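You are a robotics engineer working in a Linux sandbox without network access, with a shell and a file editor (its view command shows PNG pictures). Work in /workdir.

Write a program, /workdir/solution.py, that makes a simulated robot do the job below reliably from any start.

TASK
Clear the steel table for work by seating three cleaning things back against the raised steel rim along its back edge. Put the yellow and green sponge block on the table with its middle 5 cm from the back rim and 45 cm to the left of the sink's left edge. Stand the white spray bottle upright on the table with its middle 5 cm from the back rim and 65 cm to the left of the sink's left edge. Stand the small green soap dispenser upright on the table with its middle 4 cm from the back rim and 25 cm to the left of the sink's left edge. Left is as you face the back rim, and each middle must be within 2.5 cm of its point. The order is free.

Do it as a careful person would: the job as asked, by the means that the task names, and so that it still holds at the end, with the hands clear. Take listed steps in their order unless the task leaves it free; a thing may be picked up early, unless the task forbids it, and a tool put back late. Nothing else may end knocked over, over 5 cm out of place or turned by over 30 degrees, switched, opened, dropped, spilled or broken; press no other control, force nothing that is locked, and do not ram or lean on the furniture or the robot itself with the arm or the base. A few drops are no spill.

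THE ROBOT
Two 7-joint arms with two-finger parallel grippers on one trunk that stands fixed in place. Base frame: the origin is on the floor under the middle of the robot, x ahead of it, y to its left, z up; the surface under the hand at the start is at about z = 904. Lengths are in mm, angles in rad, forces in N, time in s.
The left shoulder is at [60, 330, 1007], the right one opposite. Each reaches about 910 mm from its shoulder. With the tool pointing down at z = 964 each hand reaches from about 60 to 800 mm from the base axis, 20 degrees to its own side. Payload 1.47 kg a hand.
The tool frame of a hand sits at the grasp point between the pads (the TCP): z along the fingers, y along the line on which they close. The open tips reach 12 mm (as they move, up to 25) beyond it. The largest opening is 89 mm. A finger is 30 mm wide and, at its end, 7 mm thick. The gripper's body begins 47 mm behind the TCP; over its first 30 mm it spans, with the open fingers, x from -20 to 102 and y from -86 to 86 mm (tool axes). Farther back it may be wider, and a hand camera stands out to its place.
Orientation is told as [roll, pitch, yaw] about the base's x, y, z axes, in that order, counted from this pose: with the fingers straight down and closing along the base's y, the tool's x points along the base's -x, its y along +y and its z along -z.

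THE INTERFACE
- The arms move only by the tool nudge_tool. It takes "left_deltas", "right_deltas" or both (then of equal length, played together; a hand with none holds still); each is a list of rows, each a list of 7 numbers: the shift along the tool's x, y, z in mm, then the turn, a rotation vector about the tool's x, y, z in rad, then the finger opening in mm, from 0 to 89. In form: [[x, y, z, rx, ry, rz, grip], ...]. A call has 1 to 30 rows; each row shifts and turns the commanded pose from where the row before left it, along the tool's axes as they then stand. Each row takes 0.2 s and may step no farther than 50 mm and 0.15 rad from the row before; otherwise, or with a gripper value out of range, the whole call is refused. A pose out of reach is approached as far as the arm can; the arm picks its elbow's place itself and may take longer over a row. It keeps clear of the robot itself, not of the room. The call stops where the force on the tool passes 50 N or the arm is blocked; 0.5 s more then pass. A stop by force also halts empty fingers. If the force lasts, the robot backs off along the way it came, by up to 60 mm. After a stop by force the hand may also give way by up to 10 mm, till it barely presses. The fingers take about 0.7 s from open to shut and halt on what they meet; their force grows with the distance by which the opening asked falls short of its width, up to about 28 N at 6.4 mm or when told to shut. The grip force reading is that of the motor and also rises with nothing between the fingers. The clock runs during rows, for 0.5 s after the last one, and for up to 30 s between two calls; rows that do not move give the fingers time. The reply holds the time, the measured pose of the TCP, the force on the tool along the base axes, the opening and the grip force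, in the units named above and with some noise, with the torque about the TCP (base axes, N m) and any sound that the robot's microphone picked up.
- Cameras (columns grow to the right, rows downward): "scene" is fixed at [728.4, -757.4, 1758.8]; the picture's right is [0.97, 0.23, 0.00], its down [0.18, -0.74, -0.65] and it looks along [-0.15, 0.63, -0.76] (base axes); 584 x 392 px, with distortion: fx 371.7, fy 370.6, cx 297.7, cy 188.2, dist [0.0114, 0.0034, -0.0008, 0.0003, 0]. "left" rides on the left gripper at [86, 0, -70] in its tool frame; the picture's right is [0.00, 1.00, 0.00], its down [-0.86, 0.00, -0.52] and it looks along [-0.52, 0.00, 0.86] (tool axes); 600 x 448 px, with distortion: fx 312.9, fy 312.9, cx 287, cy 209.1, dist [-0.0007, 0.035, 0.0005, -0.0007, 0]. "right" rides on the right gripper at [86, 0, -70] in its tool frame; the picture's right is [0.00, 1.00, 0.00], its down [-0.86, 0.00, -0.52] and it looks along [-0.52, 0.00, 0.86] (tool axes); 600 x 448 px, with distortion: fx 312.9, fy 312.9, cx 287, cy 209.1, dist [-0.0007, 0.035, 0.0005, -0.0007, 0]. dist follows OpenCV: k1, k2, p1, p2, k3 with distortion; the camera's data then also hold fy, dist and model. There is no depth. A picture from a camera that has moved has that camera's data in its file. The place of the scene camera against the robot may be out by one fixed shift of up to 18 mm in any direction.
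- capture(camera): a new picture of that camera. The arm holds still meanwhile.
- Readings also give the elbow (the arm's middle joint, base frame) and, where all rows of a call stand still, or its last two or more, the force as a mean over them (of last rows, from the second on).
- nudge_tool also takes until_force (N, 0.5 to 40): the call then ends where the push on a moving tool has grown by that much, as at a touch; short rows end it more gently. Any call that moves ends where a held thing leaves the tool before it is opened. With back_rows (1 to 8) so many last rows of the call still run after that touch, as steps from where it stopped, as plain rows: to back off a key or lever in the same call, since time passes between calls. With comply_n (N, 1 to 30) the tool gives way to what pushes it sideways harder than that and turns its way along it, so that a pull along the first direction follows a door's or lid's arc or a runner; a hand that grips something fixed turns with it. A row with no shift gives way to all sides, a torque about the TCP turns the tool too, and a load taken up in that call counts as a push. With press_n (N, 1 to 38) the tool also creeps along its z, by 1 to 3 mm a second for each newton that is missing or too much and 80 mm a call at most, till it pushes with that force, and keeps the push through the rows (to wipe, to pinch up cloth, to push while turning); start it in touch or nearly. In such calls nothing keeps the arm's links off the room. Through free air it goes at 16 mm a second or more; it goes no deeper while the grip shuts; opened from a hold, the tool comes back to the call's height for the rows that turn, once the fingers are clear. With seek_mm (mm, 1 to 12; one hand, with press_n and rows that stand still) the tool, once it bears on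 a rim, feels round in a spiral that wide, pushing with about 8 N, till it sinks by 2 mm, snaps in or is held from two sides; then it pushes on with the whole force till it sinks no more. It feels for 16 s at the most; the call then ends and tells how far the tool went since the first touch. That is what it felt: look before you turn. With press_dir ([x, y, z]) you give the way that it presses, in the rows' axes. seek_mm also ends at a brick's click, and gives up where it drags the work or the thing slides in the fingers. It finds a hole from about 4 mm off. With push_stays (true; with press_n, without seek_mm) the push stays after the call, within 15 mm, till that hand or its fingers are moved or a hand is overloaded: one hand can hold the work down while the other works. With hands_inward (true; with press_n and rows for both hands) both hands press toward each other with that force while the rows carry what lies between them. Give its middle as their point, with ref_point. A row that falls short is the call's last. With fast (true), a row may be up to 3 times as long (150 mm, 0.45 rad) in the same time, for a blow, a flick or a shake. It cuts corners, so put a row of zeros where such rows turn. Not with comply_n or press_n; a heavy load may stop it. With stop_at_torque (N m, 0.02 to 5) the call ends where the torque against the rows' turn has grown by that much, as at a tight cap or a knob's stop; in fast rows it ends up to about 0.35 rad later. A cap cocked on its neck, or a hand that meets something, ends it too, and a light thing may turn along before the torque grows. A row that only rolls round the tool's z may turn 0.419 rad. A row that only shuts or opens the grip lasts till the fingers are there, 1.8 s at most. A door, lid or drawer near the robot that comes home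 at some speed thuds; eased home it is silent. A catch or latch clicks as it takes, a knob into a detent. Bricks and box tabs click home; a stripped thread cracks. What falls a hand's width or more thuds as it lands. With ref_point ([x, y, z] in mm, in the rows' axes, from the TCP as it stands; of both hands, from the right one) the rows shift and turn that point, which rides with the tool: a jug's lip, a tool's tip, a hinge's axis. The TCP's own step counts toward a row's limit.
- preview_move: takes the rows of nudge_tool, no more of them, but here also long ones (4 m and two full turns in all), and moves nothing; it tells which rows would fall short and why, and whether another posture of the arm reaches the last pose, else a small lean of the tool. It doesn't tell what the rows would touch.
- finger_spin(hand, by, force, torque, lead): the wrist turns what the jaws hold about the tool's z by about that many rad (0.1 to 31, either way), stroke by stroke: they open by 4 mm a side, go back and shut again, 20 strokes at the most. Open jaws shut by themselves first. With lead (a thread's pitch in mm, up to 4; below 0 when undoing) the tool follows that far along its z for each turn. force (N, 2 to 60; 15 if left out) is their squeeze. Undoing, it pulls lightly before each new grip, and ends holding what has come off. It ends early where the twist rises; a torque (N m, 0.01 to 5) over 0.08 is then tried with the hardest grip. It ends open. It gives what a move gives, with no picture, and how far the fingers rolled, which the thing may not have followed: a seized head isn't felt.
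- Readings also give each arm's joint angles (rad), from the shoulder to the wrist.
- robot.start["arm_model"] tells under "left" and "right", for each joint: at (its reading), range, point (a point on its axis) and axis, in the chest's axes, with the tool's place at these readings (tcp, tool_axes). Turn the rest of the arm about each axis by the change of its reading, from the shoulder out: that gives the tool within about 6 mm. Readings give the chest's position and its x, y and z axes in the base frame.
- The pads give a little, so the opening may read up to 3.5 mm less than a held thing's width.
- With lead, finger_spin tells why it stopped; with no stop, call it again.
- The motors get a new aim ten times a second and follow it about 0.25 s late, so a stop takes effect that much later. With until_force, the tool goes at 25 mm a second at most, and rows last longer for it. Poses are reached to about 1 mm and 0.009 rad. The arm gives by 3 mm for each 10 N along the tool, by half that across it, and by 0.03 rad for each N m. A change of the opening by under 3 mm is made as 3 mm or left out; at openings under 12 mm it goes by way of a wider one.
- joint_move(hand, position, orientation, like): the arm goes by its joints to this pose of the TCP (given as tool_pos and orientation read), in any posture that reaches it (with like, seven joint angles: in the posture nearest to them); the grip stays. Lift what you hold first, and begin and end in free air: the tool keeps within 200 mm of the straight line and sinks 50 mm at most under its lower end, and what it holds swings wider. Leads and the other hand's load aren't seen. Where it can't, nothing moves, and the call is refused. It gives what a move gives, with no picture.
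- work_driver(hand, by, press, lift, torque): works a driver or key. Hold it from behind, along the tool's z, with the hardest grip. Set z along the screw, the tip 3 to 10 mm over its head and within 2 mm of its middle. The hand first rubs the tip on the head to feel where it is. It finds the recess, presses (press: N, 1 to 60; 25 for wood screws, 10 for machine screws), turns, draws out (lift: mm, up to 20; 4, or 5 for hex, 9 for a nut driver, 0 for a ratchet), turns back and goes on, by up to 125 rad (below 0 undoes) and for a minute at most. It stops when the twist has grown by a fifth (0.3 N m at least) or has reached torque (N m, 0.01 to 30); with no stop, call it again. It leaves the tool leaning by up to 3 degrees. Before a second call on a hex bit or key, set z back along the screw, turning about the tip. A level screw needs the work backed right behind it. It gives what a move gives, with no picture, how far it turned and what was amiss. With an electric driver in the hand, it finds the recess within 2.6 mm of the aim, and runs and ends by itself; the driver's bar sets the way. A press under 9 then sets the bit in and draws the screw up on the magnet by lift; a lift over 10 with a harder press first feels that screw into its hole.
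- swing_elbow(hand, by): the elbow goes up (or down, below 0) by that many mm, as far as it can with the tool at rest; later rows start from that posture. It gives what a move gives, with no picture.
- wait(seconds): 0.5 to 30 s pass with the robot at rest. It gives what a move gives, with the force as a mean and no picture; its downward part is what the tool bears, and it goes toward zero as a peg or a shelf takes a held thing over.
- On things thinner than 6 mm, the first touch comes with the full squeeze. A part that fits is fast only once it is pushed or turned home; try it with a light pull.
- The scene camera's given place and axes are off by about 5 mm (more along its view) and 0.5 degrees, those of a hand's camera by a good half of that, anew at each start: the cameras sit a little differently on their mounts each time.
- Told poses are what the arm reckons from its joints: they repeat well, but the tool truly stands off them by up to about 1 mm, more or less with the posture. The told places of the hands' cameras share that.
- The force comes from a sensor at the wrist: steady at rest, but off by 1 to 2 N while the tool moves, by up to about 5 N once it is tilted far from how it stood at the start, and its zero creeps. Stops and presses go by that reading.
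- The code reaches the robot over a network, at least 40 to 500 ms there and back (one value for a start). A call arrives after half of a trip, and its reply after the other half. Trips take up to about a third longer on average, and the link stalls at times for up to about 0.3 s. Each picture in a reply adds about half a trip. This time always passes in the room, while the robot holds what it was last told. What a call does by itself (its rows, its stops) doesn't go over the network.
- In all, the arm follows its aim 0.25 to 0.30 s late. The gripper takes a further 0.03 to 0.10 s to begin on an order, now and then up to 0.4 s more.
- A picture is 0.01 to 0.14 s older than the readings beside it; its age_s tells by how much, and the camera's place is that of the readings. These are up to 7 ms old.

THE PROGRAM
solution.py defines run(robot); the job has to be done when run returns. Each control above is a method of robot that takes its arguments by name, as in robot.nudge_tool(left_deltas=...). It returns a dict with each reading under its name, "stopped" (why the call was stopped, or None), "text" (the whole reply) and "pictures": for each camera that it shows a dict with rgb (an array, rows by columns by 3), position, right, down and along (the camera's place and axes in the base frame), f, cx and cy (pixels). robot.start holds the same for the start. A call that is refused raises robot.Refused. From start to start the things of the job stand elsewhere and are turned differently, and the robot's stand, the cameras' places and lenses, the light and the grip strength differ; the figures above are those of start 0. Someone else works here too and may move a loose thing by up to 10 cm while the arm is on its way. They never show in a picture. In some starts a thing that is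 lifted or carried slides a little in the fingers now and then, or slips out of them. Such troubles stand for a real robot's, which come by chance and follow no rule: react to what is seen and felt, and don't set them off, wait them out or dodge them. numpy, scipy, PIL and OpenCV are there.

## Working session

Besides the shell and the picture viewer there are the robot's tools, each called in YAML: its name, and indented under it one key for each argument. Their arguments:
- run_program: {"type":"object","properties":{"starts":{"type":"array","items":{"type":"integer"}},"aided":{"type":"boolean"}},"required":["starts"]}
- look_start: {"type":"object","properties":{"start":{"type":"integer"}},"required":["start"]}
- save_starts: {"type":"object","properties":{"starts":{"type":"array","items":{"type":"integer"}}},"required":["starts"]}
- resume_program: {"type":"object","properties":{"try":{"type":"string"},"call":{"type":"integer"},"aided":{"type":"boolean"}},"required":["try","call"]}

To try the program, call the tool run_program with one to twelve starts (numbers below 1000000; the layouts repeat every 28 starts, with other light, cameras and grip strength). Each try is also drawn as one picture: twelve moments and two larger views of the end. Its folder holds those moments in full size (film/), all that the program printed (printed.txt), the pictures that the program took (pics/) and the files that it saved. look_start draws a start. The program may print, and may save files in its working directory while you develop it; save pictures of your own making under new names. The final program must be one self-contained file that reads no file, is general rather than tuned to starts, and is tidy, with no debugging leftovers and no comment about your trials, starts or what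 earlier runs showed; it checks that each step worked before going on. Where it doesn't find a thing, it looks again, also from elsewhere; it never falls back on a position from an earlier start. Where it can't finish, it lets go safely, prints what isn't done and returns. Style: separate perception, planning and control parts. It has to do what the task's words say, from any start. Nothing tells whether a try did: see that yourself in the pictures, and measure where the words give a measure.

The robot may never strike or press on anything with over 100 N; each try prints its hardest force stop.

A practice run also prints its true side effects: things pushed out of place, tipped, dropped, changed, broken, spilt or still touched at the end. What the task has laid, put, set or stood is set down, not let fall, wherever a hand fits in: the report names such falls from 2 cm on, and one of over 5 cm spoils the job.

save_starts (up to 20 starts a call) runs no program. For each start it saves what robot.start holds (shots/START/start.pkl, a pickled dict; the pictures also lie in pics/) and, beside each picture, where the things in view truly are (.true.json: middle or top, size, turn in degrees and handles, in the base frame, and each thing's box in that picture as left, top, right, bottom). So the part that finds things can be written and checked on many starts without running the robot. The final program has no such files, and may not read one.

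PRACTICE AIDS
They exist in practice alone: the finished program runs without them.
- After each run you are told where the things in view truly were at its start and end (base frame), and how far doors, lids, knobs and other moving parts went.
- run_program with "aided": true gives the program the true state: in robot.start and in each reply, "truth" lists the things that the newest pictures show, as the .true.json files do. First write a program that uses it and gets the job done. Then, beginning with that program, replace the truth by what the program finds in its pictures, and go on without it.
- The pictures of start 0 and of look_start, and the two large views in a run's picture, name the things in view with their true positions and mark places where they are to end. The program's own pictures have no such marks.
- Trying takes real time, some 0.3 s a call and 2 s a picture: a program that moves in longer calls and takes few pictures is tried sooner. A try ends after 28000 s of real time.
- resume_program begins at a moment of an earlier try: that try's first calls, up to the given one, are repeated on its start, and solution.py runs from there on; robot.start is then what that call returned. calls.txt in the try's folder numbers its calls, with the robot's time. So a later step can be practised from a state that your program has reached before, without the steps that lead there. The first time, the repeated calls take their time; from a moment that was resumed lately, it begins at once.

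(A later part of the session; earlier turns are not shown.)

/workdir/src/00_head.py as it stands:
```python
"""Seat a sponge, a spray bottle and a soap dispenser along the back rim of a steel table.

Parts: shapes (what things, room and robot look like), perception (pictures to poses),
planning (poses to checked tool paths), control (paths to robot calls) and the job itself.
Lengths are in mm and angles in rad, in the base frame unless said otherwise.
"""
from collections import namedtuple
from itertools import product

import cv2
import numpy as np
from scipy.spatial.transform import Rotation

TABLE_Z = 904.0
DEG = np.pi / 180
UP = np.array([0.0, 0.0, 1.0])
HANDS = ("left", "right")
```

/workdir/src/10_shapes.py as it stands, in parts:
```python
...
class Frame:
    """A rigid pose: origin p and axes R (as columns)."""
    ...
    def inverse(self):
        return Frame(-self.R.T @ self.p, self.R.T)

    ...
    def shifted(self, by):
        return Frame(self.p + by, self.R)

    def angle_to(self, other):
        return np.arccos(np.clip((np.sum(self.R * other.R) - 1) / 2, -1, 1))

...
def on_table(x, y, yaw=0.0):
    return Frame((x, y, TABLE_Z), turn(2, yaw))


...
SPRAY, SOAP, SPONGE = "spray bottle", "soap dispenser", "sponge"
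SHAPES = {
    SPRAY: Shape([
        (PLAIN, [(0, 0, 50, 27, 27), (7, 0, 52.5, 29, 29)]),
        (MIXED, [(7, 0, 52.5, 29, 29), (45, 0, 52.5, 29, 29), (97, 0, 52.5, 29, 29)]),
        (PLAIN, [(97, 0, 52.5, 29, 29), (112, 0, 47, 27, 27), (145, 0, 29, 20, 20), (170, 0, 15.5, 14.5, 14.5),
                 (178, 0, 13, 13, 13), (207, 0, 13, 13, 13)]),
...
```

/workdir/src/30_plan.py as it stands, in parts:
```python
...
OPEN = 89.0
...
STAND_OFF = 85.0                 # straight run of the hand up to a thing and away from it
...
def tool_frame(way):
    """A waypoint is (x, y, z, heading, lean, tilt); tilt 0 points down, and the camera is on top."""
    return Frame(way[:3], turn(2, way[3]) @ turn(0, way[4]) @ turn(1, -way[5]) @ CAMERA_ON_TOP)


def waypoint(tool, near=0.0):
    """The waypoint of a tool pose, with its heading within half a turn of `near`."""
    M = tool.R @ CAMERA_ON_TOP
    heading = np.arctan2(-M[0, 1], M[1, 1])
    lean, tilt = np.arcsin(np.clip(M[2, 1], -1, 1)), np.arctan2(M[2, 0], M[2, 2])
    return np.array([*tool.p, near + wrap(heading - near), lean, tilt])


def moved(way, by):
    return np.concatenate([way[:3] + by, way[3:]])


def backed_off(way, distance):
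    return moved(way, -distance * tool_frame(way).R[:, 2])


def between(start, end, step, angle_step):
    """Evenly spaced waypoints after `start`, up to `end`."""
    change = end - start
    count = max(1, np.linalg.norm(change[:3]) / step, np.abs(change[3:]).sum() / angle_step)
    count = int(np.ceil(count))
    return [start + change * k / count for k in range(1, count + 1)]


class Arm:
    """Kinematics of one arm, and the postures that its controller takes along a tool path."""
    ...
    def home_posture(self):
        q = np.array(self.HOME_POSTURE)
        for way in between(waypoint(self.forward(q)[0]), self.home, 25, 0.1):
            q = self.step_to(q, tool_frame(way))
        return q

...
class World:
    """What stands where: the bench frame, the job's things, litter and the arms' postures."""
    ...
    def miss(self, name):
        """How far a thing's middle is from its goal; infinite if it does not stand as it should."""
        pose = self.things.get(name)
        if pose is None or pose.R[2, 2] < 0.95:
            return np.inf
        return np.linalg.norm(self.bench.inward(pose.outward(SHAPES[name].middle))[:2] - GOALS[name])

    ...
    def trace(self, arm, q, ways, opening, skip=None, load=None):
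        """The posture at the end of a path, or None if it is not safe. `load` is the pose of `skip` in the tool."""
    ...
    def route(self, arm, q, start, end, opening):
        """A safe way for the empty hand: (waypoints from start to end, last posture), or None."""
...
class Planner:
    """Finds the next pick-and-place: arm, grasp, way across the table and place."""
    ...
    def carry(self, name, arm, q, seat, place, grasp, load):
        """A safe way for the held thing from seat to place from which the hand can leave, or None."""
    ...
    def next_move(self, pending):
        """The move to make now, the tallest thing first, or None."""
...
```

```bash
cd /workdir/src; cat > 40_control.py <<'E'

# ======================================================================================
# Control
# ======================================================================================

class Trouble(Exception):
    """A step did not go as planned."""


class Driver:
    """Turns waypoints into robot calls, checks that they were reached and keeps the latest readings."""

    FREE, CARRY, NEAR, CREEP = 36.0, 13.0, 8.0, 1.2        # mm per row

    def __init__(self, robot):
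        self.robot, self.reading = robot, robot.start
        self.heading = dict.fromkeys(HANDS, 0.0)
        self.asked = dict.fromkeys(HANDS, OPEN)

    def tool(self, hand):
        turned = Rotation.from_euler("xyz", self.reading[hand + "_orientation"]).as_matrix()
        return Frame(self.reading[hand + "_tool_pos"], turned @ np.diag([-1.0, 1.0, -1.0]))

    def way(self, hand):
        return waypoint(self.tool(hand), self.heading[hand])

    def posture(self, hand):
        return np.array(self.reading[hand + "_joint angles"])

    def opening(self, hand):
        return self.reading[hand + "_opening"]

    def squeeze(self, hand):
        return self.reading[hand + "_finger_force"]

    def lift_force(self, hand):
        return self.reading[hand + "_force"][2]

    def picture(self, camera):
        return self.robot.capture(camera=camera)["pictures"][camera]

    def send(self, hand, rows, **options):
        """Plays rows; tells why the call was stopped, if it was."""
        self.reading = self.robot.nudge_tool(**{hand + "_deltas": [[float(v) for v in row] for row in rows]}, **options)
        return self.reading["stopped"]

    def slide(self, hand, end, step, **options):
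        """Moves straight to a waypoint, easing in and out; tells why it stopped early, if it did."""
        start = self.way(hand)
        count = len(between(start, end, step, min(0.13, 0.007 * step + 0.01)))
        pace = np.concatenate([[0.3, 0.7], np.ones(count - 2), [0.7, 0.3]]) if count > 3 else np.ones(count)
        ways = start + np.outer(np.cumsum(pace) / pace.sum(), end - start)
        for chunk in np.array_split(ways, -(-len(ways) // 30)):
            rows, last = [], self.tool(hand)
            for tool in map(tool_frame, chunk):
                change = last.inverse() * tool
                rows.append([*change.p, *Rotation.from_matrix(change.R).as_rotvec(), self.asked[hand]])
                last = tool
            stopped = self.send(hand, rows, **options)
            self.heading[hand] = chunk[len(chunk) // 2 if stopped else -1][3]
            if stopped:
                return stopped
            tool = self.tool(hand)
            if np.linalg.norm(tool.p - last.p) > 9 or tool.angle_to(last) > 0.08:
                return "the arm fell short"
        return None

    def follow(self, hand, ways, step, **options):
        for way in ways:
            stopped = self.slide(hand, way, step, **options)
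            if stopped:
                raise Trouble(f"{hand} arm: {stopped}")

    def grip(self, hand, opening, rows=1):
        """Brings the fingers to an opening, evenly over so many rows."""
        openings = np.linspace(self.opening(hand), opening, rows + 1)[1:]
        self.asked[hand] = opening
        self.send(hand, [[0] * 6 + [np.clip(g, 0, OPEN)] for g in [*openings, opening, opening]])

    def take_posture(self, hand, way, posture):
        tool = tool_frame(way)
        orientation = Rotation.from_matrix(tool.R @ np.diag([-1.0, 1.0, -1.0])).as_euler("xyz")
        self.reading = self.robot.joint_move(hand=hand, position=tool.p.tolist(), orientation=orientation.tolist(),
                                             like=posture.tolist())
        self.heading[hand] = way[3]

E
cd ..; cat > dev/aid1.py <<'E'
import pickle,time
np.set_printoptions(precision=1,suppress=True,linewidth=200)
class Rec:
    def __init__(s,robot): s.r=robot; s.start=robot.start; s.Refused=robot.Refused; s.truth={}; s.note(robot.start); s.shots=[]; s.last=robot.start
    def note(s,r):
        for t in r.get('truth',[]): s.truth[t['name']]=t
    def __getattr__(s,n):
        f=getattr(s.r,n)
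        def g(**k):
            r=f(**k); s.note(r)
            if n=='capture': s.shots.append(dict(cam=k['camera'],pic=r['pictures'][k['camera']],truth=dict(s.truth),reading={a:b for a,b in s.last.items() if a not in('pictures','truth','text')},tag=s.tag))
            elif 'clock' in r:
                s.last=r; h='left' if 'left_deltas' in k or k.get('hand')=='left' else 'right'
                extra=[l for l in r['text'].split('\n') if not l.startswith(('left','right','clock','chest'))]
                print('   ',r['clock'],h[0],r[h+'_tool_pos'],'F',r[h+'_force'],'M',r[h+'_moment'],'g',r[h+'_opening'],r[h+'_finger_force'],s.show(),*extra)
            return r
        return g
    tag=''; watch=None
    def show(s):
        t=s.truth.get(s.watch)
        return '' if t is None else (t['centre'],t.get('yaw'),t.get('tilt'))
def true_pose(n,t):
    c=np.array(t['centre'],float)
    if n==SPONGE:
        k=np.array(t['corners']); e=[k[1]-k[0],k[2]-k[1]]; e=max(e,key=np.linalg.norm); yaw=np.arctan2(e[1],e[0])
    else: yaw=np.radians(t['yaw']+180)
    f=on_table(c[0],c[1],yaw); return f.shifted(-(f.R@SHAPES[n].middle)*(1,1,0))
def run(robot):
    r=Rec(robot); d=Driver(r)
    arms={h:Arm(h,robot.start) for h in HANDS}; w=World(arms)
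    def sync(): w.postures={h:d.posture(h) for h in HANDS}
    def upd():
        for n in SHAPES:
            if n in r.truth: w.things[n]=true_pose(n,r.truth[n])
    def shot(c,tag): r.tag=tag; d.picture(c)
    try:
        for h,a in arms.items():
            sync(); best=None
            for near in (3,-3):
                s=waypoint(d.tool(h),near); ways=[s,moved(s,UP*max(0,1230-s[2])),a.home]
                q=w.trace(a,d.posture(h),ways,OPEN)
                if q is not None and (best is None or abs(q[6])<best[0]): best=abs(q[6]),ways
            d.heading[h]=best[1][0][3]; d.follow(h,best[1][1:],d.FREE); d.take_posture(h,a.home,a.home_posture())
        for c in ('left','right','scene'): shot(c,'survey')
        T=r.truth['steel table top']['top']; w.bench=on_table(T[0]+340,T[1]-470)
        pending=list(SHAPES)
        for it in range(6):
            if not pending: break
            sync(); upd(); m=Planner(w).next_move(pending)
            if m is None: print('NO PLAN'); break
            h=m.arm.hand; n=m.name; g=m.grasp; r.watch=n
            print('MOVE',n,h,m.final,np.degrees(m.seat[3:]),np.degrees(m.place[3:]))
            d.asked[h]=g.opening; d.follow(h,m.reach[1:],d.FREE)
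            p0=w.things[n]; shot(h,'standoff '+n); upd()
            if np.linalg.norm(p0.p-w.things[n].p)<5:
                d.follow(h,[backed_off(m.entry,40)],d.NEAR); shot(h,'near '+n); upd()
            if np.linalg.norm(p0.p-w.things[n].p)>5:
                print('MOVED',p0.p,w.things[n].p,np.degrees(w.things[n].yaw)); d.follow(h,m.reach[::-1],d.FREE); d.take_posture(h,m.arm.home,m.arm.home_posture()); continue
            d.follow(h,[m.entry],d.NEAR); shot(h,'entry '+n)
            if g.dip:
                d.grip(h,46); d.follow(h,[(m.entry*2+m.seat)/3],4); d.grip(h,38); d.follow(h,[m.seat],4)
            d.grip(h,44 if n==SPONGE else 0,3)
            try:
                d.follow(h,m.carry[:1],4); shot(h,'lifted '+n)
                d.follow(h,m.carry[1:],d.CARRY); shot(h,'held '+n)
            except Trouble as e:
                print('TROUBLE',e); shot(h,'lost '+n); shot('scene','lost '+n); d.send(h,[[0]*6+[0]]*5); shot(h,'lost '+n); print(r.truth[n]); break
            print('lower',d.slide(h,moved(m.place,-3*UP),d.CREEP,until_force={SPRAY:5,SOAP:3,SPONGE:3}[n]))
            d.grip(h,d.opening(h)+14 if n!=SPONGE else 72,3)
            away=backed_off(d.way(h),STAND_OFF); d.follow(h,[away],d.NEAR); shot(h,'placed '+n); upd(); sync()
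            print('PLACED',n,'miss %.1f'%w.miss(n),'planned',m.target.p,np.degrees(m.target.yaw),'is',w.things[n].p,np.degrees(w.things[n].yaw))
            ways,_=w.route(m.arm,d.posture(h),away,m.arm.home,d.opening(h)); d.follow(h,ways[1:],d.FREE); d.grip(h,OPEN); d.take_posture(h,m.arm.home,m.arm.home_posture())
            if m.final: pending.remove(n)
        for c in ('left','right','scene'): shot(c,'end')
    finally:
        pickle.dump((robot.start,r.shots),open('shots.pkl','wb'))
E
cat src/00_head.py src/10_shapes.py src/30_plan.py src/40_control.py dev/aid1.py > solution.py
```

```text
(no output)
```

run_program:
  starts: [0]
  aided: true

```text
start 0: the program crashed; ended at 36 s after 23 calls; force stops 0; side effects: none; picture: runs/009_start0/film.png
truly, at the start (base frame, mm): sponge middle [615.0, -109.0, 920.0]; steel table top top [540.0, -20.0, 904.0], turned -90.0 degrees; spray bottle middle [506.0, 177.0, 1039.0], turned -90.0 degrees; soap dispenser middle [461.0, -301.0, 972.0], turned -90.0 degrees; soap dispenser pump middle [461.0, -291.0, 1062.0], slid to -0.0 (shut 0.0, open 13.0)
truly, at the end (base frame, mm): sponge middle [615.0, -109.0, 920.0]; steel table top top [540.0, -20.0, 904.0], turned -90.0 degrees; spray bottle middle [507.0, 176.0, 1039.0], turned -94.0 degrees; soap dispenser middle [461.0, -301.0, 972.0], turned -90.0 degrees; spray bottle trigger middle [509.0, 213.0, 1129.0], turned to -0.0 degrees (shut 0.0, open 20.0); red jar lid middle [640.0, 300.0, 907.0], turned -90.0 degrees; soap dispenser pump middle [461.0, -291.0, 1062.0], slid to -0.0 (shut 0.0, open 13.0); sink plug middle [761.0, 387.0, 918.0], turned -90.0 degrees
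truly, parts that move: soap dispenser pump slides from 0 (shut) to 13 (open) mm: -0 at the start, -0 to -0 on the way, -0 at the end; spray bottle trigger turns from 0 (shut) to 20 (open) degrees: -0 at the start, -0 to -0 on the way, -0 at the end
 g 88.8 0.0 
    8.6 l [398.8, 297.6, 1414.8] F [-0.4, 0.2, 0.3] M [-0.04, -0.01, -0.04] g 88.8 0.1 
    9.6 l [399.8, 297.1, 1413.6] F [-0.2, 0.0, 0.3] M [-0.02, 0.0, -0.02] g 88.8 0.0 
    10.5 r [328.8, -211.7, 1273.7] F [0.2, 0.1, 0.0] M [-0.01, 0.03, -0.01] g 88.8 0.1 
    14.5 r [365.3, -254.9, 1345.6] F [0.1, -0.2, 0.0] M [0.04, 0.02, 0.04] g 88.8 0.0 
    18.3 r [400.6, -297.3, 1413.6] F [0.2, -0.4, -0.1] M [0.05, 0.07, 0.01] g 88.8 0.1 
    19.3 r [400.4, -296.9, 1414.0] F [0.2, -0.2, -0.3] M [0.03, 0.04, -0.01] g 88.8 0.1 
MOVE spray bottle left True [45.  0. 78.] [35.  0. 78.]
    22.6 l [539.6, 166.1, 1274.3] F [-0.6, 0.0, 0.2] M [-0.04, -0.03, -0.07] g 65.9 0.0 ([506.0, 177.0, 1039.0], -90.0, 0)
    24.4 l [440.4, 108.8, 1243.1] F [-1.2, -0.2, 0.2] M [-0.05, 0.02, -0.13] g 65.9 0.0 ([506.0, 177.0, 1039.0], -90.0, 0)
    26.4 l [440.5, 108.8, 1098.7] F [-1.5, 0.3, 0.1] M [-0.04, -0.01, -0.22] g 65.9 0.0 ([506.0, 177.0, 1039.0], -90.0, 0)
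    28.7 l [471.8, 140.1, 1088.4] F [-1.0, 0.0, 0.3] M [-0.05, 0.03, -0.14] g 65.9 0.0 ([506.0, 177.0, 1039.0], -90.0, 0)
    31.0 l [500.0, 167.8, 1080.9] F [-1.1, 0.0, 0.0] M [-0.02, -0.01, -0.15] g 65.9 0.0 ([506.0, 177.0, 1039.0], -90.0, 0)
    32.5 l [500.0, 168.2, 1080.9] F [-1.2, 0.7, 0.3] M [-0.01, 0.01, -0.12] g 46.0 0.2 ([506.0, 177.0, 1039.0], -90.0, 0)
    33.5 l [500.2, 166.9, 1085.1] F [-1.0, 0.4, 0.3] M [-0.06, 0.02, -0.18] g 46.0 0.0 ([506.0, 177.0, 1039.0], -90.0, 0)
    35.1 l [499.9, 167.8, 1085.3] F [-2.1, 0.8, 3.0] M [-0.06, -0.01, -0.12] g 40.7 17.0 ([507.0, 177.0, 1039.0], -90.0, 0)
    36.2 l [499.5, 167.1, 1092.6] F [-0.5, -0.3, -0.5] M [-0.08, 0.02, -0.17] g 34.9 4.9 ([507.0, 176.0, 1039.0], -94.0, 0) stopped in row 2 (left hand): the held thing left the tool; the commanded pose is now the measured one
Traceback (most recent call last):
  File "solution.py", line 811, in run
    d.grip(h,46); d.follow(h,[(m.entry*2+m.seat)/3],4); d.grip(h,38); d.follow(h,[m.seat],4)
                                                                      ~~~~~~~~^^^^^^^^^^^^^^
  File "solution.py", line 736, in follow
    raise Trouble(f"{hand} arm: {stopped}")
<run_path>.Trouble: left arm: stopped in row 2 (left hand): the held thing left the tool; the commanded pose is now the measured one
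```

```bash
cd /workdir; cut -c1-230 runs/009_start0/printed.txt | head -48
```

```text
    0.8 l [308.6, 85.5, 1260.5] F [-0.1, 0.0, -0.1] M [-0.01, -0.02, 0.0] g 88.8 0.2 
    4.8 l [356.5, 194.0, 1339.2] F [0.4, -0.3, -0.1] M [0.03, 0.02, -0.02] g 88.8 0.0 
    8.6 l [398.8, 297.6, 1414.8] F [-0.4, 0.2, 0.3] M [-0.04, -0.01, -0.04] g 88.8 0.1 
    9.6 l [399.8, 297.1, 1413.6] F [-0.2, 0.0, 0.3] M [-0.02, 0.0, -0.02] g 88.8 0.0 
    10.5 r [328.8, -211.7, 1273.7] F [0.2, 0.1, 0.0] M [-0.01, 0.03, -0.01] g 88.8 0.1 
    14.5 r [365.3, -254.9, 1345.6] F [0.1, -0.2, 0.0] M [0.04, 0.02, 0.04] g 88.8 0.0 
    18.3 r [400.6, -297.3, 1413.6] F [0.2, -0.4, -0.1] M [0.05, 0.07, 0.01] g 88.8 0.1 
    19.3 r [400.4, -296.9, 1414.0] F [0.2, -0.2, -0.3] M [0.03, 0.04, -0.01] g 88.8 0.1 
MOVE spray bottle left True [45.  0. 78.] [35.  0. 78.]
    22.6 l [539.6, 166.1, 1274.3] F [-0.6, 0.0, 0.2] M [-0.04, -0.03, -0.07] g 65.9 0.0 ([506.0, 177.0, 1039.0], -90.0, 0)
    24.4 l [440.4, 108.8, 1243.1] F [-1.2, -0.2, 0.2] M [-0.05, 0.02, -0.13] g 65.9 0.0 ([506.0, 177.0, 1039.0], -90.0, 0)
    26.4 l [440.5, 108.8, 1098.7] F [-1.5, 0.3, 0.1] M [-0.04, -0.01, -0.22] g 65.9 0.0 ([506.0, 177.0, 1039.0], -90.0, 0)
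    28.7 l [471.8, 140.1, 1088.4] F [-1.0, 0.0, 0.3] M [-0.05, 0.03, -0.14] g 65.9 0.0 ([506.0, 177.0, 1039.0], -90.0, 0)
    31.0 l [500.0, 167.8, 1080.9] F [-1.1, 0.0, 0.0] M [-0.02, -0.01, -0.15] g 65.9 0.0 ([506.0, 177.0, 1039.0], -90.0, 0)
    32.5 l [500.0, 168.2, 1080.9] F [-1.2, 0.7, 0.3] M [-0.01, 0.01, -0.12] g 46.0 0.2 ([506.0, 177.0, 1039.0], -90.0, 0)
    33.5 l [500.2, 166.9, 1085.1] F [-1.0, 0.4, 0.3] M [-0.06, 0.02, -0.18] g 46.0 0.0 ([506.0, 177.0, 1039.0], -90.0, 0)
    35.1 l [499.9, 167.8, 1085.3] F [-2.1, 0.8, 3.0] M [-0.06, -0.01, -0.12] g 40.7 17.0 ([507.0, 177.0, 1039.0], -90.0, 0)
    36.2 l [499.5, 167.1, 1092.6] F [-0.5, -0.3, -0.5] M [-0.08, 0.02, -0.17] g 34.9 4.9 ([507.0, 176.0, 1039.0], -94.0, 0) stopped in row 2 (left hand): the held thing left the tool; the commanded pose is now the measured one
Traceback (most recent call last):
  File "solution.py", line 811, in run
    d.grip(h,46); d.follow(h,[(m.entry*2+m.seat)/3],4); d.grip(h,38); d.follow(h,[m.seat],4)
                                                                      ~~~~~~~~^^^^^^^^^^^^^^
  File "solution.py", line 736, in follow
    raise Trouble(f"{hand} arm: {stopped}")
<run_path>.Trouble: left arm: stopped in row 2 (left hand): the held thing left the tool; the commanded pose is now the measured one
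```

```bash
cd /workdir && ls -la . src dev runs && cat src/00_head.py src/10_shapes.py
```

```text
.:
total 84
drwxr-xr-x  9 agent agent  4096 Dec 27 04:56 .
drwxr-xr-x 22 root  root   4096 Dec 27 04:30 ..
drwxr-xr-x  2 agent agent  4096 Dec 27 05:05 dev
-rw-r--r--  1 agent agent   628 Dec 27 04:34 mont.py
drwxr-xr-x  2 agent agent  4096 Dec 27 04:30 pics
drwxr-xr-x 10 agent agent  4096 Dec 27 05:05 runs
drwxr-xr-x 30 agent agent  4096 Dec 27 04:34 shots
-rw-r--r--  1 agent agent 40959 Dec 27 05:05 solution.py
drwxr-xr-x  2 agent agent  4096 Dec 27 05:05 src
drwxr-xr-x  3 agent agent  4096 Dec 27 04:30 start0
-rw-r--r--  1 agent agent   543 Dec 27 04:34 summ.py
drwxr-xr-x  2 agent agent  4096 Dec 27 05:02 v

dev:
total 72
drwxr-xr-x 2 agent agent 4096 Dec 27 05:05 .
drwxr-xr-x 9 agent agent 4096 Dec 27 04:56 ..
-rw-r--r-- 1 agent agent 4589 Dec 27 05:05 aid1.py
-rw-r--r-- 1 agent agent 2225 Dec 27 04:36 base.py
-rw-r--r-- 1 agent agent  989 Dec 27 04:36 e1.py
-rw-r--r-- 1 agent agent 1256 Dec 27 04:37 e2.py
-rw-r--r-- 1 agent agent 1479 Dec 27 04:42 e3.py
-rw-r--r-- 1 agent agent  982 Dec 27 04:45 e4.py
-rw-r--r-- 1 agent agent 1157 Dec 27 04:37 geo.py
-rw-r--r-- 1 agent agent  950 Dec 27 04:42 kin.py
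-rw-r--r-- 1 agent agent  724 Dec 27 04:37 m1.py
-rw-r--r-- 1 agent agent  277 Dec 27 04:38 m2.py
-rw-r--r-- 1 agent agent  880 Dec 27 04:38 m3.py
-rw-r--r-- 1 agent agent  712 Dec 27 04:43 m4.py
-rw-r--r-- 1 agent agent 1170 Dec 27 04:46 m5.py
-rw-r--r-- 1 agent agent 2868 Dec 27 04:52 m6.py
-rw-r--r-- 1 agent agent 1942 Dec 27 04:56 tplan.py

runs:
total 40
drwxr-xr-x 10 agent agent 4096 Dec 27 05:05 .
drwxr-xr-x  9 agent agent 4096 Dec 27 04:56 ..
drwxr-xr-x  3 agent agent 4096 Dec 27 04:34 003_start2
drwxr-xr-x  3 agent agent 4096 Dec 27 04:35 004_start19
drwxr-xr-x  4 agent agent 4096 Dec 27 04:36 005_start0
drwxr-xr-x  4 agent agent 4096 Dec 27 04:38 006_start0
drwxr-xr-x  4 agent agent 4096 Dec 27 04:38 006_start4
drwxr-xr-x  4 agent agent 4096 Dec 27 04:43 007_start21
drwxr-xr-x  4 agent agent 4096 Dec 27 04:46 008_start21
drwxr-xr-x  4 agent agent 4096 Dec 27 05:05 009_start0

src:
total 52
drwxr-xr-x 2 agent agent  4096 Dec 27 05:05 .
drwxr-xr-x 9 agent agent  4096 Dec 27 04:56 ..
-rw-r--r-- 1 agent agent   586 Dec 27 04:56 00_head.py
-rw-r--r-- 1 agent agent  8899 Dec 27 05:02 10_shapes.py
-rw-r--r-- 1 agent agent 23156 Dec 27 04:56 30_plan.py
-rw-r--r-- 1 agent agent  3729 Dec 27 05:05 40_control.py
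"""Seat a sponge, a spray bottle and a soap dispenser along the back rim of a steel table.

Parts: shapes (what things, room and robot look like), perception (pictures to poses),
planning (poses to checked tool paths), control (paths to robot calls) and the job itself.
Lengths are in mm and angles in rad, in the base frame unless said otherwise.
"""
from collections import namedtuple
from itertools import product

import cv2
import numpy as np
from scipy.spatial.transform import Rotation

TABLE_Z = 904.0
DEG = np.pi / 180
UP = np.array([0.0, 0.0, 1.0])
HANDS = ("left", "right")


# ======================================================================================
# Shapes
# ======================================================================================

class Frame:
    """A rigid pose: origin p and axes R (as columns)."""

    def __init__(self, p=(0, 0, 0), R=np.eye(3)):
        self.p, self.R = np.array(p, float), np.array(R, float)

    def __mul__(self, other):
        return Frame(self.p + self.R @ other.p, self.R @ other.R)

    def inverse(self):
        return Frame(-self.R.T @ self.p, self.R.T)

    def outward(self, points):
        return np.asarray(points, float) @ self.R.T + self.p

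    def inward(self, points):
        return (np.asarray(points, float) - self.p) @ self.R

    def shifted(self, by):
        return Frame(self.p + by, self.R)

    def angle_to(self, other):
        return np.arccos(np.clip((np.sum(self.R * other.R) - 1) / 2, -1, 1))

    @property
    def yaw(self):
        return np.arctan2(self.R[1, 0], self.R[0, 0])


def turn(axis, angle):
    """The rotation about coordinate axis 0, 1 or 2."""
    R = np.eye(3)
    i, j = (axis + 1) % 3, (axis + 2) % 3
    R[i, i] = R[j, j] = np.cos(angle)
    R[j, i], R[i, j] = np.sin(angle), -np.sin(angle)
    return R


def wrap(angle):
    return (angle + np.pi) % (2 * np.pi) - np.pi


def on_table(x, y, yaw=0.0):
    return Frame((x, y, TABLE_Z), turn(2, yaw))


class Solid:
    """A union of upright prisms: rows of (x, y, half x, half y, corner radius, bottom, top)."""

    def __init__(self, prisms):
        x, y, a, b, self.radius, bottom, top = np.array(prisms, float).T
        self.middle = np.column_stack([x, y, (bottom + top) / 2])
        self.half = np.column_stack([a - self.radius, b - self.radius, (top - bottom) / 2])
        self.low = np.array([min(x - a), min(y - b), min(bottom)])
        self.high = np.array([max(x + a), max(y + b), max(top)])

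    def distance(self, points):
        """Signed distance of points, given in the solid's own frame."""
        d = np.abs(points[:, None] - self.middle) - self.half
        side = (np.hypot(np.maximum(d[..., 0], 0), np.maximum(d[..., 1], 0))
                + np.minimum(np.maximum(d[..., 0], d[..., 1]), 0) - self.radius)
        outside = np.hypot(np.maximum(side, 0), np.maximum(d[..., 2], 0))
        return (outside + np.minimum(np.maximum(side, d[..., 2]), 0)).min(axis=1)

    def touches(self, points, radii):
        near = np.all((points > self.low - radii[:, None]) & (points < self.high + radii[:, None]), axis=1)
        return near.any() and bool((self.distance(points[near]) < radii[near]).any())


def block(x0, x1, y0, y1, bottom, top):
    return (x0 + x1) / 2, (y0 + y1) / 2, (x1 - x0) / 2, (y1 - y0) / 2, 0, bottom, top


def post(x, y, radius, bottom, top):
    return x, y, radius, radius, radius, bottom, top


def ring(z, x, a, b, radius, per_corner=5):
    """Points round a level rounded rectangle."""
    angles = np.concatenate([np.linspace(k, k + 1, per_corner) for k in range(4)]) * np.pi / 2
    signs = np.repeat([(1, 1), (-1, 1), (-1, -1), (1, -1)], per_corner, axis=0)
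    xy = signs * (a - radius, b - radius) + radius * np.column_stack([np.cos(angles), np.sin(angles)])
    return np.column_stack([xy[:, 0] + x, xy[:, 1], np.full(len(xy), float(z))])


PLAIN, GREEN, YELLOW, ORANGE, MIXED = range(5)


class Shape:
    """A thing in its own frame: origin under its middle, x along its width, z up.

    It is built of parts (colour, sections); a section is (z, x, half x, half y, corner radius).
    """

    def __init__(self, parts):
        self.slabs, prisms = [], []
        for colour, sections in parts:
            for lower, upper in zip(sections, sections[1:]):
                self.slabs.append((colour, ring(*lower), ring(*upper)))
                lower, upper = np.array(lower, float), np.array(upper, float)
                count = 1 + int(np.abs(upper - lower)[1:4].max() / 4)
                for k in range(count):
                    z, x, a, b, radius = lower + (upper - lower) * (k + 0.5) / count
                    half = (upper[0] - lower[0]) / count / 2
                    prisms.append((x, 0, a, b, radius, z - half, z + half))
        self.solid = Solid(prisms)
        self.hull = np.unique(np.vstack([r for _, *rings in self.slabs for r in rings]).round(1), axis=0)
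        self.middle = np.array([(self.solid.low[0] + self.solid.high[0]) / 2, 0, self.solid.high[2] / 2])

    def lowest(self, pose):
        return pose.outward(self.hull)[:, 2].min()


SPRAY, SOAP, SPONGE = "spray bottle", "soap dispenser", "sponge"
SHAPES = {
    SPRAY: Shape([
        (PLAIN, [(0, 0, 50, 27, 27), (7, 0, 52.5, 29, 29)]),
        (MIXED, [(7, 0, 52.5, 29, 29), (45, 0, 52.5, 29, 29), (97, 0, 52.5, 29, 29)]),
        (PLAIN, [(97, 0, 52.5, 29, 29), (112, 0, 47, 27, 27), (145, 0, 29, 20, 20), (170, 0, 15.5, 14.5, 14.5),
                 (178, 0, 13, 13, 13), (207, 0, 13, 13, 13)]),
        (ORANGE, [(207, 0, 16, 16, 16), (226, 0, 16, 16, 16)]),
        (ORANGE, [(226, 0, 10.5, 10.5, 10.5), (239, 0, 10.5, 10.5, 10.5)]),
        (PLAIN, [(226, -33, 5, 12, 2), (239, -25, 14, 12, 2)]),
        (PLAIN, [(239, -13, 25, 12.5, 2), (251, 4, 41, 12.5, 2), (269, 10, 35, 12, 2)]),
        (ORANGE, [(251, 52, 6.5, 8.5, 2), (268, 52, 6.5, 8.5, 2)]),
        (ORANGE, [(199, 42, 3, 6, 1), (222, 43, 4.5, 6.5, 1), (246, 36, 5, 6.5, 1)]),
    ]),
    SOAP: Shape([
        (GREEN, [(0, 0, 37, 23, 21), (4, 0, 39, 25, 22), (33, 0, 39, 25, 22)]),
        (MIXED, [(33, 0, 39, 25, 22), (71, 0, 39, 25, 22)]),
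        (GREEN, [(71, 0, 39, 25, 22), (80, 0, 38, 24.5, 22), (92, 0, 30, 20.5, 19), (109, 0, 12.5, 12.5, 12.5),
                 (120, 0, 12.5, 12.5, 12.5)]),
        (PLAIN, [(120, 0, 15.5, 15.5, 15.5), (137, 0, 15.5, 15.5, 15.5)]),
        (PLAIN, [(137, 0, 4, 4, 4), (155, 0, 4, 4, 4)]),
        (PLAIN, [(155, 2, 13, 11.5, 6), (169, 2, 13, 11.5, 6)]),
        (PLAIN, [(155, 27, 12, 7, 2), (168, 27, 12, 7, 2)]),
        (PLAIN, [(150, 36, 3, 3, 3), (155, 36, 3, 3, 3)]),
    ]),
    SPONGE: Shape([
        (YELLOW, [(0, 0, 45, 30, 7), (24, 0, 45, 30, 7)]),
        (GREEN, [(24, 0, 45, 30, 7), (32, 0, 45, 30, 7)]),
    ]),
}

# The bench frame lies on the table where the line of the sink's left edge meets the back rim;
# its x points into the rim and its y to the left.
GOALS = {SPRAY: (-50.0, 650.0), SOAP: (-40.0, 250.0), SPONGE: (-50.0, 450.0)}
TABLE_DEPTH, TABLE_LENGTH, RIM_HEIGHT = 680.0, 1290.0, 100.0
SINK_SIZE, SINK_CORNER, SINK_BACK = 402.0, 70.0, -181.0
TABLE_TOP = Solid([block(-TABLE_DEPTH, 40, -1000, TABLE_LENGTH, -300, 0)])
BACK_RIM = Solid([block(0, 300, -1000, TABLE_LENGTH, 0, RIM_HEIGHT), block(20, 300, -1000, TABLE_LENGTH, 0, 1500)])
FITTINGS = Solid([
    block(-1500, 40, TABLE_LENGTH, TABLE_LENGTH + 300, -300, 1500),     # side wall
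    block(-320, -60, -290, -155, 0, 380),                               # tap and overflow tube
    post(-385, -440, 60, 0, 280),                                       # dish soap
    block(-800, -555, 985, 1085, 0, 18),                                # can opener: plate
    block(-900, -665, 985, 1085, -150, 170),                            # can opener: head and crank
    block(-250, 0, 1105, TABLE_LENGTH, 0, 110),                         # cup and box in the corner
])
STAND = Solid([post(-105, 0, 30, 700, 1550), post(-105, 0, 90, 1550, 1800)])


def finger_reach(opening):
    """How far the finger tips stand out beyond the TCP."""
    return np.sqrt(54.7 ** 2 - (35 - (89 - opening) / 2) ** 2) - 30


def finger_spheres(opening):
    """Spheres (x, y, z, radius) in the tool frame that fill the two fingers."""
    tip, half = finger_reach(opening), opening / 2
    one = [(x, half + 3.5, tip - 3.5, 3.5) for x in (-11.5, 0, 11.5)]
    one += [(x, half + 7, tip - back, 7) for x in (-8, 8) for back in (16, 26, 36)]
    one += [(0, half + 13, tip - 52, 13), (0, 0.72 * half + 41, tip - 78, 14)]
    return np.array(one + [(x, -y, z, r) for x, y, z, r in one])


PALM_SPHERES = np.array(
    [(x, y, -66, 20) for x in (-17, 17) for y in (-32, 0, 32)]
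    + [(0, y, z, 40) for y in (-16, 16) for z in (-95, -128)]
    + [(-38, 0, -100, 30), (90, 0, -83, 22), (62, 0, -104, 18), (0, 0, -170, 48)], float)

# Spheres (link, x, y, z, radius) of the arm when it points straight up, counted from its shoulder.
ARM_SPHERES = np.array(
    [(0, 0, 0, z, 70) for z in (-220, -150, -80)]
    + [(2, 0, y, 0, 62) for y in (-55, 0, 55)] + [(2, 0, y, 90, 55) for y in (-40, 40)] + [(2, 0, 0, 160, 55)]
    + [(3, 15, 0, 225, 55)] + [(3, 52, y, 293, 55) for y in (-60, 0, 60)]
    + [(4, 10, y, 355, 50) for y in (-45, 45)] + [(4, -25, 0, z, 50) for z in (410, 465)]
    + [(5, -25, y, 520, 42) for y in (-25, 25)] + [(5, -25, y, z, 42) for y in (-48, 48) for z in (578, 635)]
    + [(6, -25, 0, 635, 48), (6, -63, 0, 640, 48), (6, -101, 0, 632, 44), (6, -101, 0, 675, 44)], float)
```

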